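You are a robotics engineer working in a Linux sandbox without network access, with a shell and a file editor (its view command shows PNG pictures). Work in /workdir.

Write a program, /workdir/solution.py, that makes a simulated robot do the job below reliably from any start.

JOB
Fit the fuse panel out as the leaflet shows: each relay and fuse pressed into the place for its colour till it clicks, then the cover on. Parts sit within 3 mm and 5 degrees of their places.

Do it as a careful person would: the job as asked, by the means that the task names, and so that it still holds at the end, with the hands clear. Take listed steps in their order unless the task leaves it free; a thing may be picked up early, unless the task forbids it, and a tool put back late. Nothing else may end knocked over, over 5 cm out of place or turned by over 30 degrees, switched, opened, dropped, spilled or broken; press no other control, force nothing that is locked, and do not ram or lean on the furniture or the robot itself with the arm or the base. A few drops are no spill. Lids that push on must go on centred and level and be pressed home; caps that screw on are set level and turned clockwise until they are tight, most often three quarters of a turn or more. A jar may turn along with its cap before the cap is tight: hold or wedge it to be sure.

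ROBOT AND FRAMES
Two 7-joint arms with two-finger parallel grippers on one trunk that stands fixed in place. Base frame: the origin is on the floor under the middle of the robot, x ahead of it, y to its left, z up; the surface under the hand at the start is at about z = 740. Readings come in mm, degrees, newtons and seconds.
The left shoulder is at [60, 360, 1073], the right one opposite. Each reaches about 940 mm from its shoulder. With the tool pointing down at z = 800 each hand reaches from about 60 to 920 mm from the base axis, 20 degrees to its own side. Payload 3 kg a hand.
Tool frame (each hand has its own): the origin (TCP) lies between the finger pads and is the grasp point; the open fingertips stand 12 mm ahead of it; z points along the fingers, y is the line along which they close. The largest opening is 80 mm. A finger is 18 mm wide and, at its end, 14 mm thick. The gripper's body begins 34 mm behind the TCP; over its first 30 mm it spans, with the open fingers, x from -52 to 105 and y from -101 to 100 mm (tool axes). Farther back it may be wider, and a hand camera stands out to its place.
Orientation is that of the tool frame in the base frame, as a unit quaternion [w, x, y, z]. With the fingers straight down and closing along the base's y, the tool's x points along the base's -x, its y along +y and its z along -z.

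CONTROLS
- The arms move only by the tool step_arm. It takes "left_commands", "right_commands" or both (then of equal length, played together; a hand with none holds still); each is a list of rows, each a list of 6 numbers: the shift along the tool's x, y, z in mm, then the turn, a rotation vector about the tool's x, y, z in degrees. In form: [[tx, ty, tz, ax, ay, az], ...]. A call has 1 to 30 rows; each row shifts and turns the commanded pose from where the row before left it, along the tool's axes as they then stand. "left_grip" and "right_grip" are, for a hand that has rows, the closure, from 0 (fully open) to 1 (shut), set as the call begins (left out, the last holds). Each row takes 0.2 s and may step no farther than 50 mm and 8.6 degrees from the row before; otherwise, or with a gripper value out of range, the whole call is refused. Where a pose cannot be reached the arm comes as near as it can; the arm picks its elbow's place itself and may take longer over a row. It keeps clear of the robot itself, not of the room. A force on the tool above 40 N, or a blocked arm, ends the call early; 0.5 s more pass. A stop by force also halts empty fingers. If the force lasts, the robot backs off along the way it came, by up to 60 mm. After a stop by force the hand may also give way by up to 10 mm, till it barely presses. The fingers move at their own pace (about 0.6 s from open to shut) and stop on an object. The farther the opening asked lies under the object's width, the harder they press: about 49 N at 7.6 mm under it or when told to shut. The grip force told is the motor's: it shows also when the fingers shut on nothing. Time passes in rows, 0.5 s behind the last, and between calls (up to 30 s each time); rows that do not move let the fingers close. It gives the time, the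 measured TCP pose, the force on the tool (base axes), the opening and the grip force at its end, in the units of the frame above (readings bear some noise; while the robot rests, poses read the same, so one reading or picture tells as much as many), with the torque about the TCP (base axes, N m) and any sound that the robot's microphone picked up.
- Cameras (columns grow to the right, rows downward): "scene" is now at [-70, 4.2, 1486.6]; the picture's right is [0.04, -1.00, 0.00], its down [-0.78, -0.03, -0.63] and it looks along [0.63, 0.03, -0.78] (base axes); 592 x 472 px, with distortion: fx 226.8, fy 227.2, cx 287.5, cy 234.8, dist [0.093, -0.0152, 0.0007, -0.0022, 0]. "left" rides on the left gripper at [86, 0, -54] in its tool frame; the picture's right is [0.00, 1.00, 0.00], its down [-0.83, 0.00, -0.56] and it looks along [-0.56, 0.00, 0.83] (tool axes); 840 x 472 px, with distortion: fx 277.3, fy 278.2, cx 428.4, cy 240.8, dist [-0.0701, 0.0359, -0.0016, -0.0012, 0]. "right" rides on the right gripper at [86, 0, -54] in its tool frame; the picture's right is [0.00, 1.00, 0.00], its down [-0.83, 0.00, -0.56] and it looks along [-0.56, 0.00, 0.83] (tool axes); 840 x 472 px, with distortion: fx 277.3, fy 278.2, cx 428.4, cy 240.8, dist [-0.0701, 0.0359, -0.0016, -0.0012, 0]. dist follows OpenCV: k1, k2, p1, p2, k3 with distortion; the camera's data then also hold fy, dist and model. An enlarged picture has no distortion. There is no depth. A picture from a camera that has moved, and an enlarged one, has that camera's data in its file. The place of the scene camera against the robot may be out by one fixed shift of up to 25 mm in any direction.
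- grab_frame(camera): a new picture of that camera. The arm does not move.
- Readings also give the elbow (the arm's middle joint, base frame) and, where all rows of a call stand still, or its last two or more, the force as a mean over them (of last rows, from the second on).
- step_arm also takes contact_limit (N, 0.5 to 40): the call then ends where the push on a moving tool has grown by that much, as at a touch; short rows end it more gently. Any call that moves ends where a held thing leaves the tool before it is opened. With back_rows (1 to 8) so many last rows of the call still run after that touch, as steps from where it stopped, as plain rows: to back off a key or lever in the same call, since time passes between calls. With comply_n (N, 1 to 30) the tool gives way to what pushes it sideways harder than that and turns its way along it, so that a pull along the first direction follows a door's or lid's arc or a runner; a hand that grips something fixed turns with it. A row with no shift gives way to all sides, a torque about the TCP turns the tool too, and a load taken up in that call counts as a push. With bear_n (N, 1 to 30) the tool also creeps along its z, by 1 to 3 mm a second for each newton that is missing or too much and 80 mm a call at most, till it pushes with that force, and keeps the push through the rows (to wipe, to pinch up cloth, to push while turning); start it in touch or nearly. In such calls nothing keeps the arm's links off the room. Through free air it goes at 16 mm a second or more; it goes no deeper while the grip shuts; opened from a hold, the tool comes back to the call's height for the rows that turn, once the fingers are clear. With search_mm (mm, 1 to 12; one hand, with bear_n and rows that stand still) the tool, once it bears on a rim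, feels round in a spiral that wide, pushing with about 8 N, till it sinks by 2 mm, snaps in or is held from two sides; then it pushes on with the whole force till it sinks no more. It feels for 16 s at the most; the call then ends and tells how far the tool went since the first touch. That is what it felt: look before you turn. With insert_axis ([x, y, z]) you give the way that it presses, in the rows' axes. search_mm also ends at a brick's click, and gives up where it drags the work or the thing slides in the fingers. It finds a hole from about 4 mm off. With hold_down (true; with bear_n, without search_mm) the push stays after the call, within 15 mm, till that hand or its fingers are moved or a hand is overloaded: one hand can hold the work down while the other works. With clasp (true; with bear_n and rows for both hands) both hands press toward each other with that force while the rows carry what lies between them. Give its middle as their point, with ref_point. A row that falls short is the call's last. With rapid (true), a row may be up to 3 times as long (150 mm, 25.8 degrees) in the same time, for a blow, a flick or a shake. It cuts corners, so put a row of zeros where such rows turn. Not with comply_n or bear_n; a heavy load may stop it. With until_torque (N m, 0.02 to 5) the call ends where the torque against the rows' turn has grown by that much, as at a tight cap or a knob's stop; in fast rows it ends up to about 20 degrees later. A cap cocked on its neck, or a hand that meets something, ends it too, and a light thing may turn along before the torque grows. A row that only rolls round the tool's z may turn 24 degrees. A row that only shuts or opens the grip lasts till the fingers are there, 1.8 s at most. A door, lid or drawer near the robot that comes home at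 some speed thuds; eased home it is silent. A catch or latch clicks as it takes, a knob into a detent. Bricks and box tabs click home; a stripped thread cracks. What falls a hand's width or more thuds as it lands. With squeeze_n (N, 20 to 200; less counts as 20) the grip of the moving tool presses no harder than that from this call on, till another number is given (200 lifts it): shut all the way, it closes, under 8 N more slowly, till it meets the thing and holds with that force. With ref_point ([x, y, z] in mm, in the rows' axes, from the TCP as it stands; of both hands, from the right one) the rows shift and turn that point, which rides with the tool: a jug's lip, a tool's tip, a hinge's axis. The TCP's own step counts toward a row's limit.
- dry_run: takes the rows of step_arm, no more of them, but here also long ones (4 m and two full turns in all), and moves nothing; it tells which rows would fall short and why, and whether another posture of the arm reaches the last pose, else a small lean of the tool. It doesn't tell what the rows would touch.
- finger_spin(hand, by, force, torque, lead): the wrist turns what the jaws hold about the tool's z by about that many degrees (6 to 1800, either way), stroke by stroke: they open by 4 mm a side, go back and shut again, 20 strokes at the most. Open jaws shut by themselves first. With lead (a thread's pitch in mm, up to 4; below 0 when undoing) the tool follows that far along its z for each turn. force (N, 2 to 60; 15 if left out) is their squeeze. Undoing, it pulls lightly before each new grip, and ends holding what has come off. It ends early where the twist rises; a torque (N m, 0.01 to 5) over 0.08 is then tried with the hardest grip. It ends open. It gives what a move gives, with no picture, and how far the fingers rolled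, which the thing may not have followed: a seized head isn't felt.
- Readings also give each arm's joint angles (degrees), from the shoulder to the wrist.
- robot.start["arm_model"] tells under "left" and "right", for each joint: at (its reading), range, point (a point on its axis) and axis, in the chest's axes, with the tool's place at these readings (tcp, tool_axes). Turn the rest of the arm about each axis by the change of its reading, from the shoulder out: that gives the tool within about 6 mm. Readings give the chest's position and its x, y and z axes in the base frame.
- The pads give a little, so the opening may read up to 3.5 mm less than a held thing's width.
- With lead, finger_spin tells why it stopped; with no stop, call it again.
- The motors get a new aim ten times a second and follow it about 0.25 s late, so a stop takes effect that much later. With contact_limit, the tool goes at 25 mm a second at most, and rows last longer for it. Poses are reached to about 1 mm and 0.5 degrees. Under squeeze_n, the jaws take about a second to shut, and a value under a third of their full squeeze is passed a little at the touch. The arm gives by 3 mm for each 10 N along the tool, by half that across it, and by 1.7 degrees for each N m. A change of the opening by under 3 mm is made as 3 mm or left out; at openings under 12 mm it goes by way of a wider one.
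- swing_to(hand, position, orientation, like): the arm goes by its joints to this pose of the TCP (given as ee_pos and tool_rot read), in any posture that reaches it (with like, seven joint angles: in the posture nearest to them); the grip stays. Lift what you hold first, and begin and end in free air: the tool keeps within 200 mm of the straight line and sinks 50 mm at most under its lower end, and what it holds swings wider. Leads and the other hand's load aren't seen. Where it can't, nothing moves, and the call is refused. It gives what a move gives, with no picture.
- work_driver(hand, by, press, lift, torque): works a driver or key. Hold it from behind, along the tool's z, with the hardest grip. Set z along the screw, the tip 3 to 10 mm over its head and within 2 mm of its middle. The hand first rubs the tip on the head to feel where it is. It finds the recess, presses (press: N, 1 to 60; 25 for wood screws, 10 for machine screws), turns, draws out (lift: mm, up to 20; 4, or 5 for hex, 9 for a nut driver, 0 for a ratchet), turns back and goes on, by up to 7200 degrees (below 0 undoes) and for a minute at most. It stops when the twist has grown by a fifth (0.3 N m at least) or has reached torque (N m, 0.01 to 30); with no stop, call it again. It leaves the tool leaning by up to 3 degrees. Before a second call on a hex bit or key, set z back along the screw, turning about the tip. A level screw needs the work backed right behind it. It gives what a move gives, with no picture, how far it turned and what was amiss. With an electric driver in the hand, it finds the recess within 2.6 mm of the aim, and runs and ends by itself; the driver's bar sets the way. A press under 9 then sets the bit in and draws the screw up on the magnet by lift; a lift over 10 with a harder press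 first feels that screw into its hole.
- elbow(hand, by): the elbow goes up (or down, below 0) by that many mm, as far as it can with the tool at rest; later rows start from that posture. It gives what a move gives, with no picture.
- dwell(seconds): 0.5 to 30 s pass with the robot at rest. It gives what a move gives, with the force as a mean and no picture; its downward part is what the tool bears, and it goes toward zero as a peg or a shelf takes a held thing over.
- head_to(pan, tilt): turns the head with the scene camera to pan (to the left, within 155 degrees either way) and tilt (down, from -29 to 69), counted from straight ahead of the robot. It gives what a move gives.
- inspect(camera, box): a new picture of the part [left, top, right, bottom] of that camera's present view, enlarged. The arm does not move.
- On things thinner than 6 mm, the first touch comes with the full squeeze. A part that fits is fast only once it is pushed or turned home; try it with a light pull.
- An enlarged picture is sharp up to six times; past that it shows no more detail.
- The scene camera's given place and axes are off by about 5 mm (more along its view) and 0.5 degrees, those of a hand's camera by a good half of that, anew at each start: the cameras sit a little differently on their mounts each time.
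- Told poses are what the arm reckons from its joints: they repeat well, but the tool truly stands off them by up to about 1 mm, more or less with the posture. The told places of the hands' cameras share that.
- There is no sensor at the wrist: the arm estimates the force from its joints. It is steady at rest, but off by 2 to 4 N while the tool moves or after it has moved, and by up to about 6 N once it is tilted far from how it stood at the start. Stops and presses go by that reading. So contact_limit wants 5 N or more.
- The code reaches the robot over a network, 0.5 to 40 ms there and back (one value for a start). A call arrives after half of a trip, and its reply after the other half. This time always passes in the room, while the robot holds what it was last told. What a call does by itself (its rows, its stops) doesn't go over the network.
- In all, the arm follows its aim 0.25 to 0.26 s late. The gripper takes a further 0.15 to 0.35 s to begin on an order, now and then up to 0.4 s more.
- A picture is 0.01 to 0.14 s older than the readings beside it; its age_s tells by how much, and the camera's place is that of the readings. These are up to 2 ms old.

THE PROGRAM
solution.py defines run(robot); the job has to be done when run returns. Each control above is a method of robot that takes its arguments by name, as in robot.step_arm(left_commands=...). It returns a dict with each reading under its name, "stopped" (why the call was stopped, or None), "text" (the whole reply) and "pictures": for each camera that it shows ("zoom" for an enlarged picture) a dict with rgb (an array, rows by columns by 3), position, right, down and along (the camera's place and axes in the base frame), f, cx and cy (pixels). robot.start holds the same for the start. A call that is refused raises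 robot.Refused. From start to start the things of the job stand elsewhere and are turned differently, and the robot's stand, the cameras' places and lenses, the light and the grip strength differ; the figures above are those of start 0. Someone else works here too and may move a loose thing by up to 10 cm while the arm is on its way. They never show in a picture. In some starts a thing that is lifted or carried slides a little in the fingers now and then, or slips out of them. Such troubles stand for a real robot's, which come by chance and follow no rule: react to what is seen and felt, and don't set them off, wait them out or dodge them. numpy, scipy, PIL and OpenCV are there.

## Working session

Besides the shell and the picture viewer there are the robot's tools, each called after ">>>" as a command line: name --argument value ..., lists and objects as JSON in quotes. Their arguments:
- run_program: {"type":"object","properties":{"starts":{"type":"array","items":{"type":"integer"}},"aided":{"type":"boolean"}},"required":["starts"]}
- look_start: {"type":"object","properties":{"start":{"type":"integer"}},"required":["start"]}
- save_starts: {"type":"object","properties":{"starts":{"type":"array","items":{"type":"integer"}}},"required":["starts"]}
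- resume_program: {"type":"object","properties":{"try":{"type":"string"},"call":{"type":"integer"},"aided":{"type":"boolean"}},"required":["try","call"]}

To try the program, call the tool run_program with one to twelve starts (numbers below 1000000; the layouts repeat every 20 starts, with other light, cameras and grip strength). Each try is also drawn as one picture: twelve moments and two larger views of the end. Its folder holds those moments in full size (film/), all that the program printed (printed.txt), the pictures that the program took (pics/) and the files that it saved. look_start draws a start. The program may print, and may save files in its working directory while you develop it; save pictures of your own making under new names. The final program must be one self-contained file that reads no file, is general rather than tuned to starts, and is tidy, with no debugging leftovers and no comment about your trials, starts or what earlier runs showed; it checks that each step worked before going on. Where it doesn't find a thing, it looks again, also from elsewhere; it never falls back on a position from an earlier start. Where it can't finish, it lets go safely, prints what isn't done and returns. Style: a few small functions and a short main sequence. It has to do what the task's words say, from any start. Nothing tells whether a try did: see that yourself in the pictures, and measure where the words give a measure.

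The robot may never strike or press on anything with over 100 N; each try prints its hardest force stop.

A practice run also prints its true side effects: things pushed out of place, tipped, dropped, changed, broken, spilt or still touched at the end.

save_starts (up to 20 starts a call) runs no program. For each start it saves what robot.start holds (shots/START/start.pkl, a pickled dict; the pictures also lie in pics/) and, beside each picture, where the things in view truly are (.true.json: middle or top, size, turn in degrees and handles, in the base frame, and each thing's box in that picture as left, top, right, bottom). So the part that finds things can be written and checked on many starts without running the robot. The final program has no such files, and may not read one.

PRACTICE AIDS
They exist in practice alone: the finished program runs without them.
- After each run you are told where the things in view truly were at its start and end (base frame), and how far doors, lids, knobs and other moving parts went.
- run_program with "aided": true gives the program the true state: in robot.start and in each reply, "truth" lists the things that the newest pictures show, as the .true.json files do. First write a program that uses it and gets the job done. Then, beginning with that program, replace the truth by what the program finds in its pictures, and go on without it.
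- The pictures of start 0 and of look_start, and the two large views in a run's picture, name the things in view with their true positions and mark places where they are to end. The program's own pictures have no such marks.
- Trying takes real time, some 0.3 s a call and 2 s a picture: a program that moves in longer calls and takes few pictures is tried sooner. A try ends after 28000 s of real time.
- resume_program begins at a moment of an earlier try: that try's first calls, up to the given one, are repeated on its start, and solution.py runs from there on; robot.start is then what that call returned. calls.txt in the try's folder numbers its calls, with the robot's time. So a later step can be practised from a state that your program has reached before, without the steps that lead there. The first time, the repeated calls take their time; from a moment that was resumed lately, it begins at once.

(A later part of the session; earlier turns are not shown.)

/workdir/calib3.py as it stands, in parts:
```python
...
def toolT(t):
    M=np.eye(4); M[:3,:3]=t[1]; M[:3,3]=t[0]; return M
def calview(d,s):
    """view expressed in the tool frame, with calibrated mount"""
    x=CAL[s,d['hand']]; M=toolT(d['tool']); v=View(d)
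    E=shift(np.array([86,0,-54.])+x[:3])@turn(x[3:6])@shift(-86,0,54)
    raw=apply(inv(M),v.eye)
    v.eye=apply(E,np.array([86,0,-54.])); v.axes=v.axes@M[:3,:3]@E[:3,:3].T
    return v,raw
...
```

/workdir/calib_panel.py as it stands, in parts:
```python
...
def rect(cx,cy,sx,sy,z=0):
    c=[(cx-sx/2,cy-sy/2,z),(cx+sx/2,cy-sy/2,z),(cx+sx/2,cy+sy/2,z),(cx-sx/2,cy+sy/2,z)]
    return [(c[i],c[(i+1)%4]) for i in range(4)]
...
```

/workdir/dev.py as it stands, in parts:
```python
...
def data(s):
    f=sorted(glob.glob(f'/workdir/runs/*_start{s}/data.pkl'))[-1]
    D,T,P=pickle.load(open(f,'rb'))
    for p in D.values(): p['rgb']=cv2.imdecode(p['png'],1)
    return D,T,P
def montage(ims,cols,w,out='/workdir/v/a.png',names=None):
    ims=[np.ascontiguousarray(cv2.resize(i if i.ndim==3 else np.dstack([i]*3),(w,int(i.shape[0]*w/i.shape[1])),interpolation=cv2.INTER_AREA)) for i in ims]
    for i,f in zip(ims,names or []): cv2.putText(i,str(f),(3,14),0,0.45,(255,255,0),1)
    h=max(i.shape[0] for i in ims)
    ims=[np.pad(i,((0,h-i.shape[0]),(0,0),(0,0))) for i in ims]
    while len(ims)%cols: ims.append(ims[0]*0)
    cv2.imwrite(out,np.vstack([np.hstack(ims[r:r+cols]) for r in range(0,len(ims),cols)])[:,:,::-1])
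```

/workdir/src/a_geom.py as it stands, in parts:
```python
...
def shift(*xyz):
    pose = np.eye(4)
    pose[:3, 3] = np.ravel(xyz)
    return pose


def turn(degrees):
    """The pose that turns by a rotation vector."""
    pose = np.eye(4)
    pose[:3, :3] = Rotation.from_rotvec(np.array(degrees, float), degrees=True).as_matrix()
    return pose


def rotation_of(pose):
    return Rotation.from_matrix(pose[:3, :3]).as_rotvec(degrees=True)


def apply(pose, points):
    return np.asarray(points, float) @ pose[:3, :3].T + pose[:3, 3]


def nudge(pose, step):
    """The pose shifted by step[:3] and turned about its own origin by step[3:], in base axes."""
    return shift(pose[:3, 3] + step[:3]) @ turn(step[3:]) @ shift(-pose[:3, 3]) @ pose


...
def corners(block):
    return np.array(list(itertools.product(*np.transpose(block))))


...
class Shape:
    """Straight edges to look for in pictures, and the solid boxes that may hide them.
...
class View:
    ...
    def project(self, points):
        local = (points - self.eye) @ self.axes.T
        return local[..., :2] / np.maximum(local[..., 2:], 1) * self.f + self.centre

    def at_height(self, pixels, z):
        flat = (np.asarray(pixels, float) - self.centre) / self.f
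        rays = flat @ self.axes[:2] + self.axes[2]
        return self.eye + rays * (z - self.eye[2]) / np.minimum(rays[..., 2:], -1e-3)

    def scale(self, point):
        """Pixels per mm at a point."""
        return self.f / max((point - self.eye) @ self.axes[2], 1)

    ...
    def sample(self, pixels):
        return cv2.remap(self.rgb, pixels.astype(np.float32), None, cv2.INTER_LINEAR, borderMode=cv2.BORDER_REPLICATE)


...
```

```bash
cd /workdir && python -c "
from dev import *
ims=[]
for s in (2,5,14):
    D=data(s)[0]
    ims+=[D[k]['rgb'] for k in ['right_near','left_near','right_far','left_far']]
montage(ims,4,500)
for s in range(20):
    D,T,P=data(s); print(s,P,[(t['name'][:6],t['centre'][:2],t['yaw']) for t in T if t['size'][0]>100])
"
```

```text
0 [575. -50. 776.] [('fuse p', [759.0, -443.0], 110.0), ('relay ', [535.0, -335.0], -90.0), ('fuse s', [565.0, 255.0], -90.0), ('leafle', [889.0, -38.0], -90.0)]
1 [575.   0. 776.] [('fuse p', [687.0, -440.0], -108.0), ('fuse s', [565.0, 305.0], -90.0), ('relay ', [495.0, -270.0], -109.0), ('leafle', [889.0, -73.0], -93.0)]
2 [675. -50. 776.] [('fuse p', [914.0, -299.0], 26.0), ('relay ', [635.0, -335.0], -90.0), ('fuse s', [665.0, 255.0], -90.0), ('leafle', [956.0, 38.0], -89.0)]
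3 [625.   0. 776.] [('fuse p', [758.0, -380.0], 23.0), ('relay ', [585.0, -285.0], -90.0), ('fuse s', [615.0, 305.0], -90.0), ('leafle', [946.0, 17.0], -91.0)]
4 [625.   0. 776.] [('fuse p', [753.0, -242.0], 92.0), ('fuse s', [615.0, 305.0], -90.0), ('relay ', [585.0, -285.0], -90.0), ('leafle', [938.0, 28.0], -89.0)]
5 [675.   0. 776.] [('fuse p', [865.0, -293.0], 2.0), ('relay ', [635.0, -285.0], -90.0), ('fuse s', [665.0, 305.0], -90.0), ('leafle', [966.0, 37.0], -84.0)]
6 [675.   0. 776.] [('fuse p', [754.0, -289.0], -88.0), ('fuse s', [665.0, 305.0], -90.0), ('relay ', [635.0, -285.0], -90.0), ('leafle', [963.0, 25.0], -92.0)]
7 [625. -50. 776.] [('fuse p', [780.0, -350.0], 62.0), ('relay ', [585.0, -335.0], -90.0), ('fuse s', [615.0, 255.0], -90.0), ('leafle', [908.0, 65.0], -91.0)]
8 [625. 100. 776.] [('fuse p', [758.0, -266.0], -108.0), ('relay ', [585.0, -185.0], -90.0), ('fuse s', [578.0, 376.0], -92.0), ('leafle', [896.0, 109.0], -89.0)]
9 [625.  50. 776.] [('fuse p', [790.0, -266.0], -28.0), ('relay ', [585.0, -235.0], -90.0), ('fuse s', [615.0, 355.0], -90.0), ('leafle', [905.0, 102.0], -96.0)]
10 [575.  50. 776.] [('fuse p', [728.0, -285.0], -42.0), ('relay ', [535.0, -235.0], -90.0), ('fuse s', [565.0, 355.0], -90.0), ('leafle', [863.0, 80.0], -90.0)]
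11 [575. -50. 776.] [('fuse p', [664.0, -377.0], -91.0), ('fuse s', [565.0, 255.0], -90.0), ('relay ', [535.0, -335.0], -90.0), ('leafle', [849.0, -29.0], -88.0)]
12 [575. -50. 776.] [('fuse p', [739.0, -351.0], -89.0), ('relay ', [535.0, -335.0], -90.0), ('fuse s', [554.0, 249.0], -90.0), ('leafle', [894.0, -3.0], -91.0)]
13 [625. -50. 776.] [('fuse p', [777.0, -424.0], 12.0), ('relay ', [585.0, -335.0], -90.0), ('fuse s', [615.0, 255.0], -90.0), ('leafle', [951.0, -54.0], -90.0)]
14 [575. 100. 776.] [('fuse p', [714.0, -238.0], 95.0), ('relay ', [535.0, -185.0], -90.0), ('fuse s', [565.0, 405.0], -90.0), ('leafle', [856.0, 140.0], -87.0)]
15 [675. -50. 776.] [('fuse p', [863.0, -382.0], 24.0), ('relay ', [635.0, -335.0], -90.0), ('fuse s', [665.0, 255.0], -90.0), ('leafle', [953.0, 8.0], -88.0)]
16 [575. -50. 776.] [('fuse p', [727.0, -343.0], -113.0), ('fuse s', [565.0, 255.0], -90.0), ('relay ', [535.0, -335.0], -90.0), ('leafle', [840.0, 41.0], -89.0)]
17 [ 625. -100.  776.] [('fuse p', [728.0, -393.0], -86.0), ('relay ', [585.0, -385.0], -90.0), ('fuse s', [615.0, 205.0], -90.0), ('leafle', [923.0, -76.0], -86.0)]
18 [725. -50. 776.] [('fuse p', [811.0, -332.0], -84.0), ('relay ', [685.0, -335.0], -90.0), ('fuse s', [715.0, 255.0], -90.0), ('leafle', [998.0, -64.0], -90.0)]
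19 [725.  50. 776.] [('fuse p', [881.0, -333.0], -94.0), ('relay ', [685.0, -235.0], -90.0), ('fuse s', [766.0, 395.0], -86.0), ('leafle', [987.0, 137.0], -102.0)]
```

View /workdir/v/a.png

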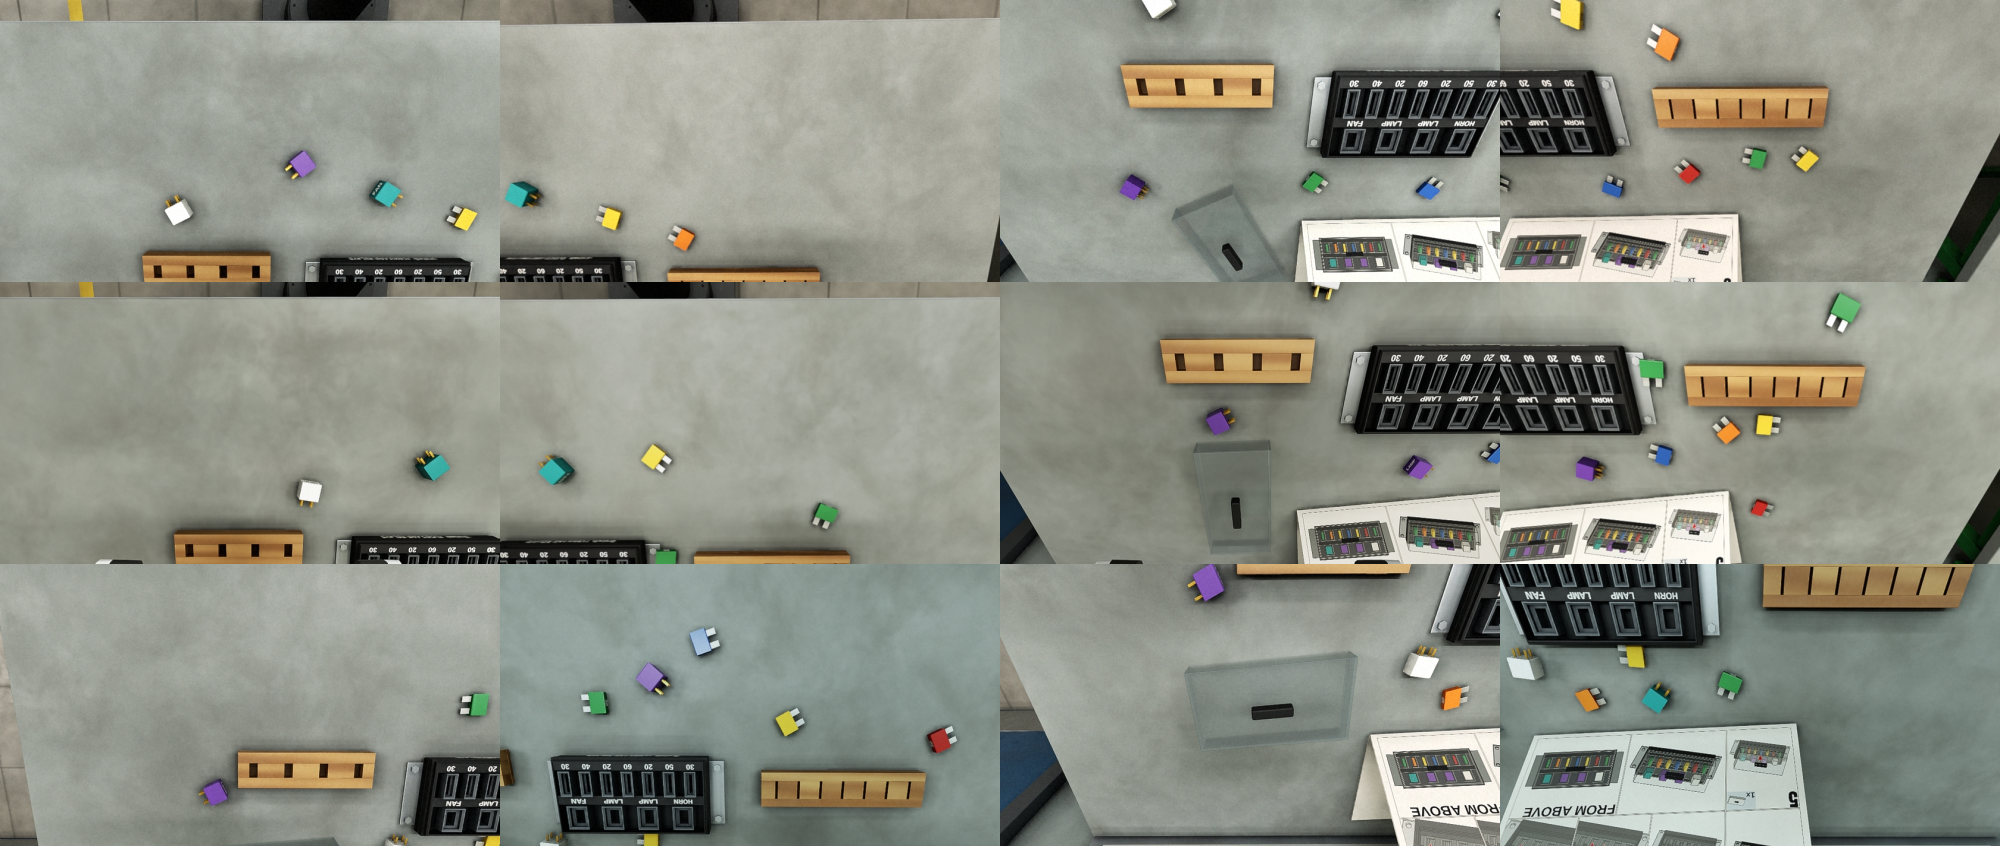

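```bash
cd /workdir && python - <<'EOF'
from calib3 import *
# bench extent and leaflet geometry
ims=[]
def myview(d,s):
    v,_=calview(d,s); M=toolT(d['tool']); v.eye=apply(M,v.eye); v.axes=v.axes@M[:3,:3].T; return v
for s in (0,5,19):
    D,T,P=data(s); v=myview(D['leaflet'],s); L=[t for t in T if t['name']=='leaflet'][0]
    pose=shift(L['centre'][0],L['centre'][1],740)@turn([0,0,L['yaw']+90])@shift(-96.5,0,0)@turn([0,-54,0])
    u,w=np.meshgrid(np.arange(230,-230,-.5),np.arange(340,-20,-.5))
    pts=apply(pose,np.stack([w,u,0*u],-1)); ims.append(v.sample(v.project(pts)).astype(np.uint8))
D,T,P=data(0); v=myview(D['left_p1'],0)
u,w=np.meshgrid(np.arange(153.3,-153.3,-1/3),np.arange(120,-120,-1/3))
ims.append(v.sample(v.project(np.stack([w+P[0]+2,u+P[1],0*u+776],-1))).astype(np.uint8))
montage(ims,2,920)
EOF
```

```text
(no output)
```

View /workdir/v/a.png

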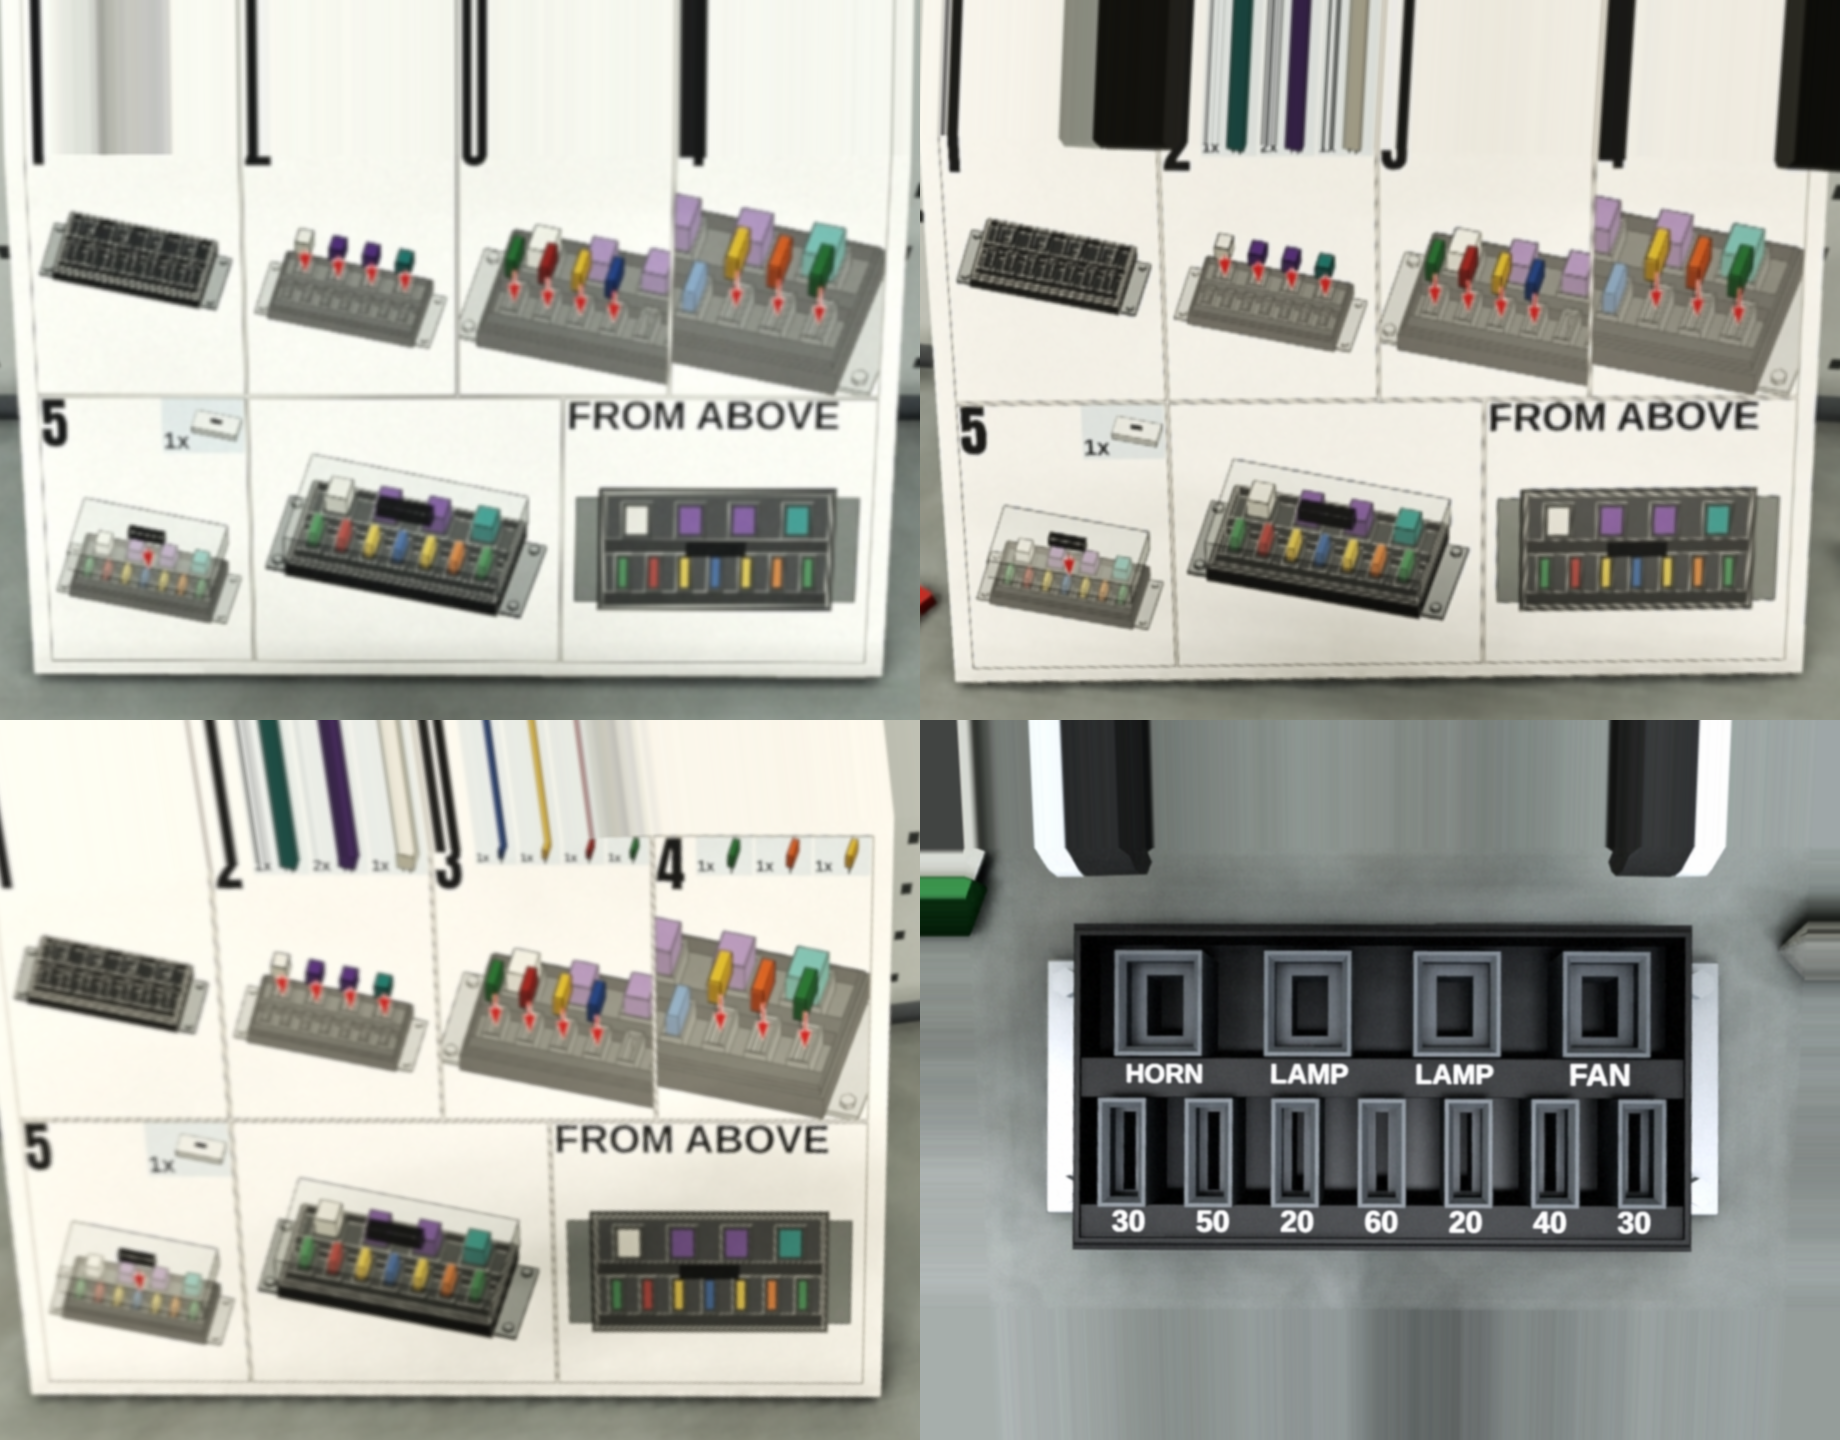

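```bash
cd /workdir && cat >> calib3.py <<'EOF'
def myview(d,s):
    v,_=calview(d,s); M=toolT(d['tool']); v.eye=apply(M,v.eye); v.axes=v.axes@M[:3,:3].T; return v
EOF
python - <<'EOF'
from calib3 import *
ims=[]
S=Shape([((0,210,0),(0,-210,0)),((0,-210,0),(280,-210,0)),((280,210,0),(0,210,0))],[],6)
for s in range(0,20,2):
    D,T,P=data(s); v=myview(D['leaflet'],s); L=[t for t in T if t['name']=='leaflet'][0]
    base=shift(L['centre'][0],L['centre'][1],740)@turn([0,0,L['yaw']+90])
    pose=base@shift(-96.5,0,0)@turn([0,-70,0])
    pose,sc=fit([v,myview(D['left_far'],s),myview(D['right_far'],s)],S,pose,[10,10,2,0,5,3],[12,8,5,3,2,1])
    q=inv(base)@pose; print(s,q[:3,3],rotation_of(q),round(sc,2))
    u,w=np.meshgrid(np.arange(10,-220,-.25),np.arange(150,-10,-.25))
    pts=apply(pose,np.stack([w,u,0*u],-1)); ims.append(v.sample(v.project(pts)).astype(np.uint8))
montage(ims[:2],2,920)
EOF
```

```text
0 [-93.98   0.52   0.85] [ -0.12 -64.49  -0.18] 0.59
2 [-95.84  -1.7    4.57] [  0.31 -60.09   0.12] 0.86
4 [-92.47   0.35   0.58] [  0.3  -66.58   0.31] 0.55
6 [-91.91   0.56  -0.71] [  0.03 -68.16   0.17] 0.52
8 [-94.39  -1.17   1.54] [  0.58 -65.21   0.65] 0.55
10 [-94.75   0.11   2.6 ] [ -0.31 -67.14  -0.44] 0.53
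12 [-94.06  -1.26   2.52] [ -0.1  -62.76   0.06] 0.55
14 [-94.81  -2.24   2.86] [  0.33 -66.28   0.11] 0.49
16 [-95.5   -0.94   4.21] [  0.33 -60.27   0.16] 0.89
18 [-98.11  -0.84   5.67] [ -0.36 -62.08  -0.46] 0.66
```

View /workdir/v/a.png

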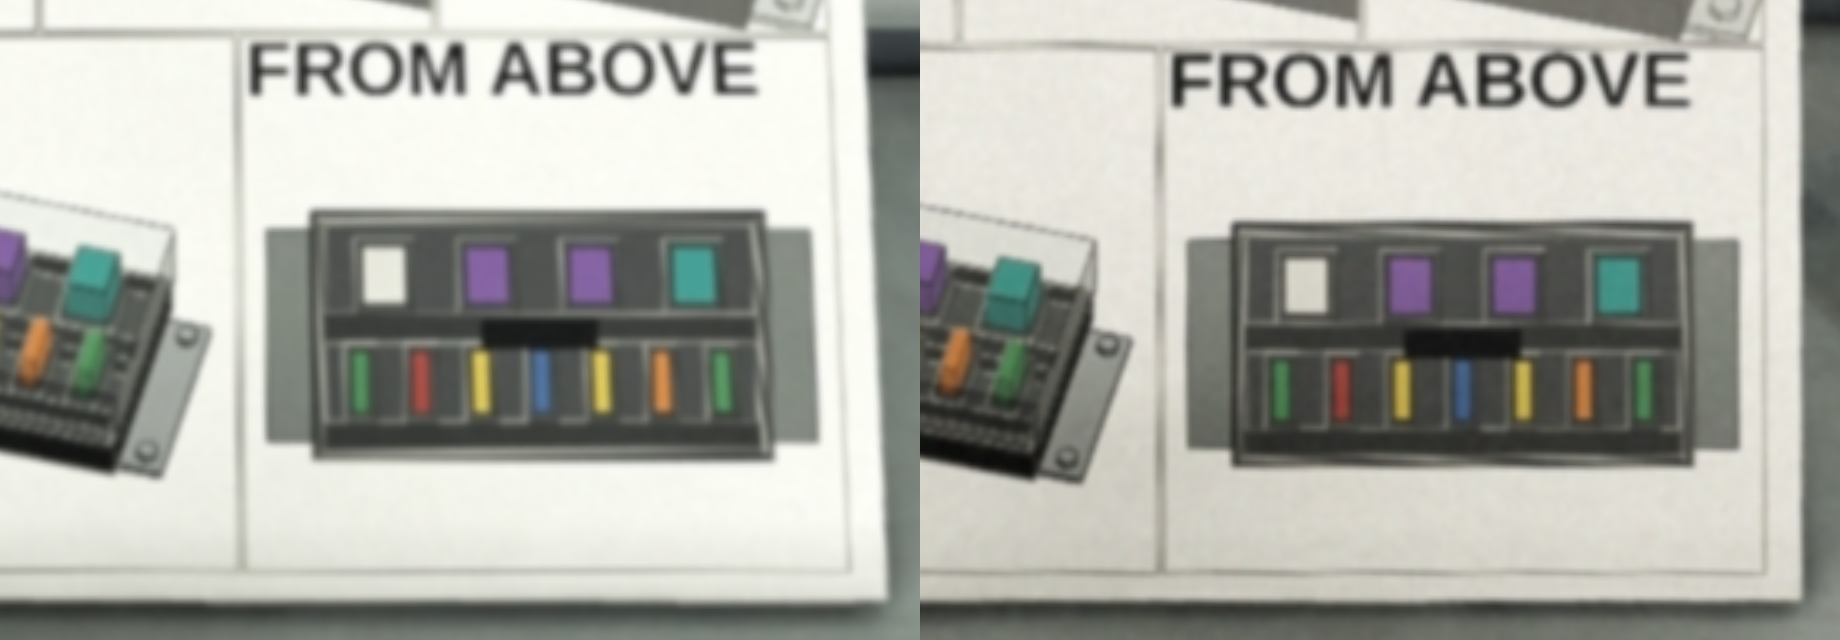

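```bash
cd /workdir
python - <<'EOF'
from calib3 import *
from scipy.optimize import least_squares
ims=[]
for s in (0,3,9,13):
    D,T,P=data(s); ims.append(D['cover']['rgb'])
D,T,P=data(0)
ims+=[D['left_p2']['rgb'],D['right_p4']['rgb']]
montage(ims,2,840)
EOF
```

```text
(no output)
```

View /workdir/v/a.png

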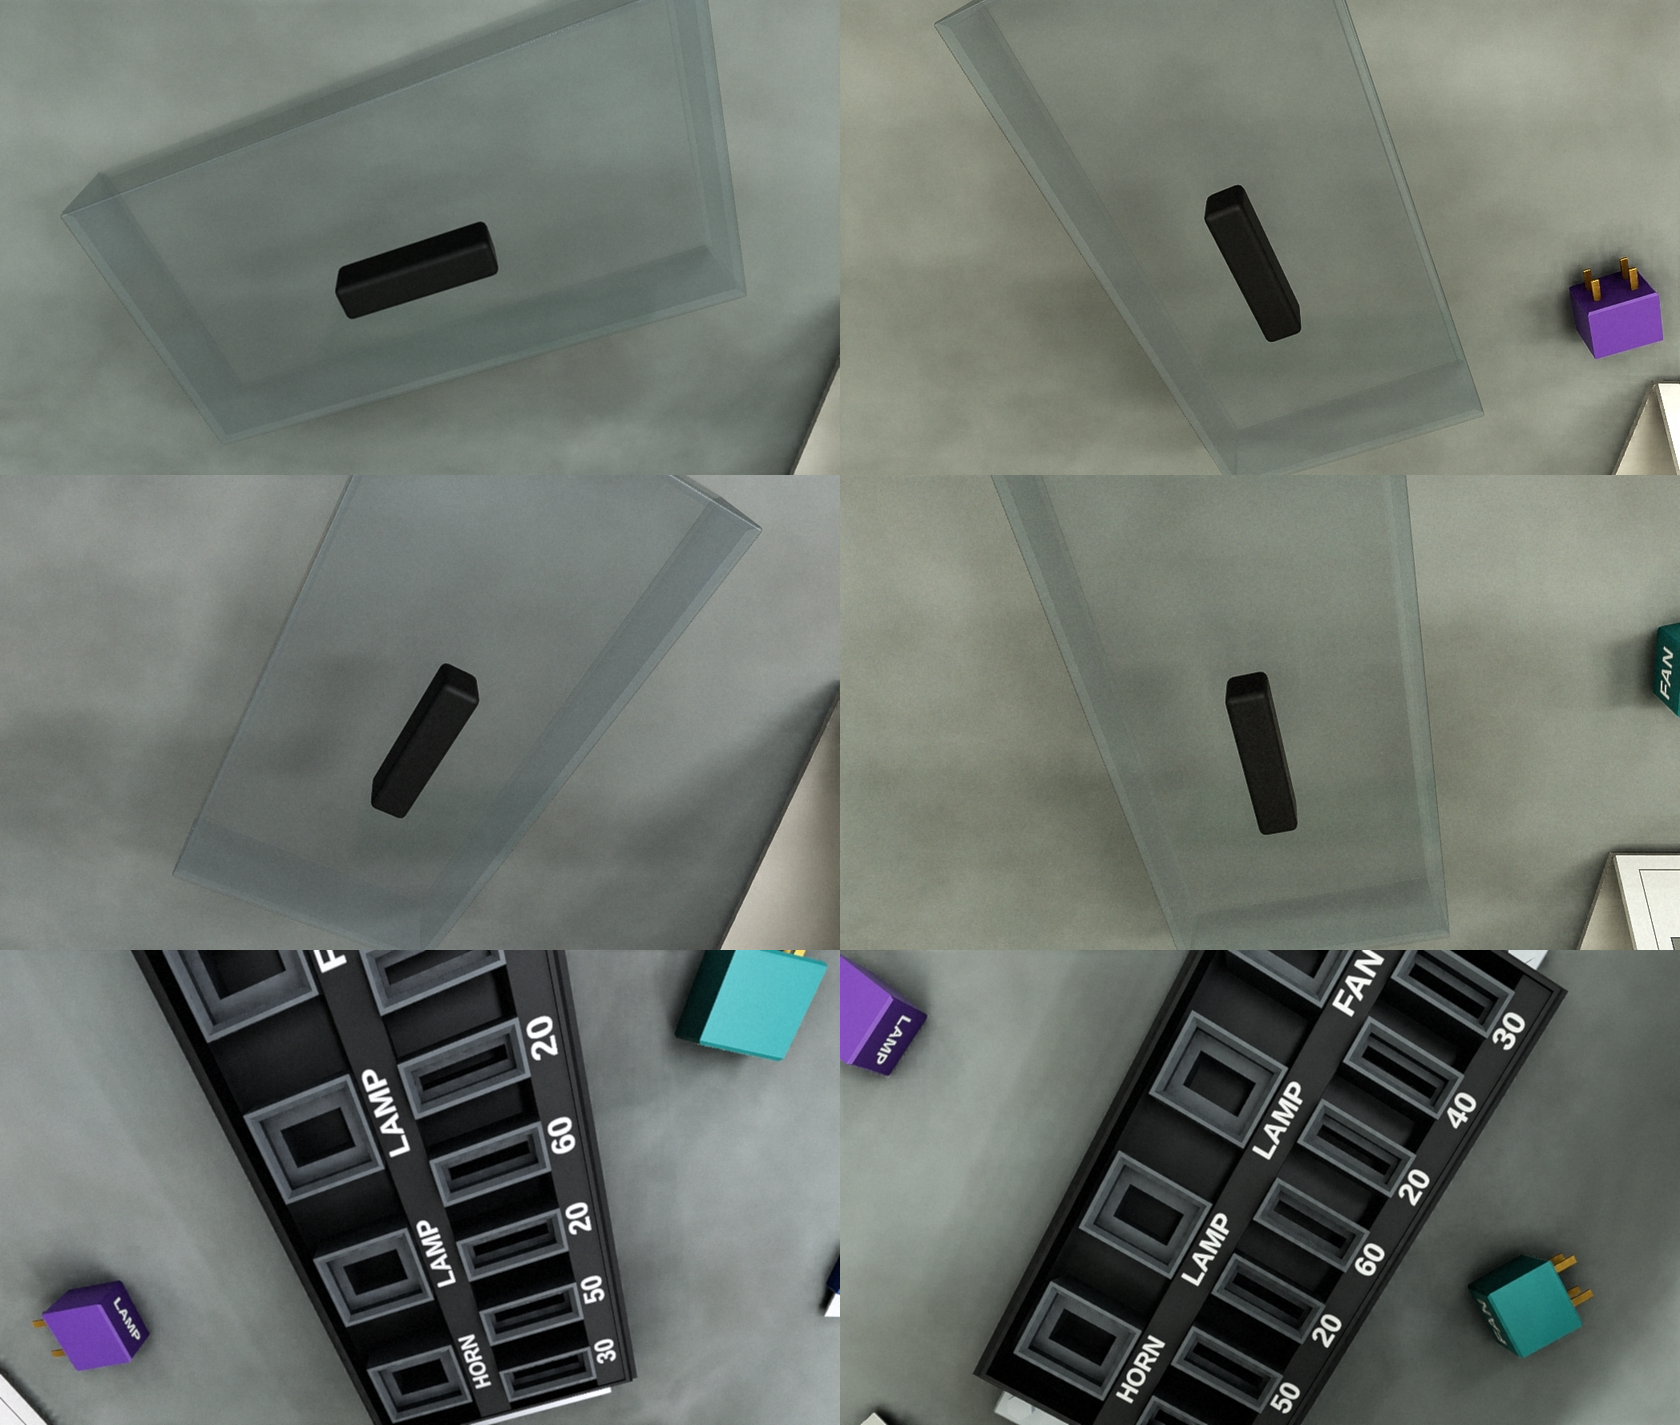

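```bash
cd /workdir && cat > calib_cover.py <<'EOF'
from calib3 import *
V=[]
for s in range(20):
    D,T,P=data(s); v=myview(D['cover'],s); C=[t for t in T if t['name']=='fuse panel cover'][0]
    V.append((v,shift(C['centre'][0],C['centre'][1],740)@turn([0,0,C['yaw']])))
def sil(v):
    m=(v.rgb.mean(2)<.55*np.median(v.rgb)).astype(np.uint8); n,l,st,c=cv2.connectedComponentsWithStats(m)
    return l,c,st
A=np.radians(np.arange(0,360,5)); U=np.array([np.cos(A),np.sin(A)])
obs=[]
for v,p in V:
    l,c,st=sil(v); u=v.project(apply(p,[0,0,50.])); i=l[int(u[1]),int(u[0])]
    obs.append((np.argwhere(l==i)[:,::-1]@U).max(0)+.35)
def f(x):
    l,w,z0,z1,r=x[:5]; out=[]
    for i,((v,p),o) in enumerate(zip(V,obs)):
        d=x[5+3*i:8+3*i]; q=nudge(p,np.r_[d[:2],0,0,0,d[2]])
        P=apply(q,corners(np.array([[-l/2+r,-w/2+r,z0+r],[l/2-r,w/2-r,z1-r]])))
        out.append((v.project(P)@U+np.array([r*v.scale(a) for a in P])[:,None]).max(0)-o); out.append(d*.5)
    return np.concatenate(out)
r=least_squares(f,np.r_[50,14,40,57,2,np.zeros(60)]); print(r.x[:5],r.fun.std(),r.x[5:].reshape(-1,3).std(0))
for z in (40,42,43,44,45):
  for l,w in ((220,116),(221,117),(222,118)):
    S=Shape(rect(0,0,l,w,z),[],5); print(z,l,w,np.mean([fit([v],S,p,[2,2,0,0,0,1],[3,2,1,.5,.4],faint=4)[1] for v,p in V]).round(2),end=' | ')
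  print()
D,T,P=data(0); v=myview(D['left_far'],0); w=myview(D['left_near'],0); O=P+[2,0,0]
print(v.at_height((160,578-475),748)-O,w.at_height((192,343),748)-O,w.at_height((200,430),748)-O, v.at_height((178,589-475),744)-O,v.at_height((145,609-475),762)-O)
EOF
python calib_cover.py
```

```text
[55.78 13.83 40.12 58.16  2.55] 0.3869982607021942 [1.6  0.66 0.37]
40 220 116 0.68 | 40 221 117 0.61 | 40 222 118 0.5 | 
42 220 116 0.62 | 42 221 117 0.51 | 42 222 118 0.48 | 
43 220 116 0.56 | 43 221 117 0.48 | 43 222 118 0.45 | 
44 220 116 0.47 | 44 221 117 0.46 | 44 222 118 0.44 | 
45 220 116 0.45 | 45 221 117 0.44 | 45 222 118 0.43 | 
[ 37.75 122.38 -28.  ] [-42.05 120.89 -28.  ] [ 39.09 120.09 -28.  ] [ 45.8  132.01 -32.  ] [ 57.25 111.42 -14.  ]
```

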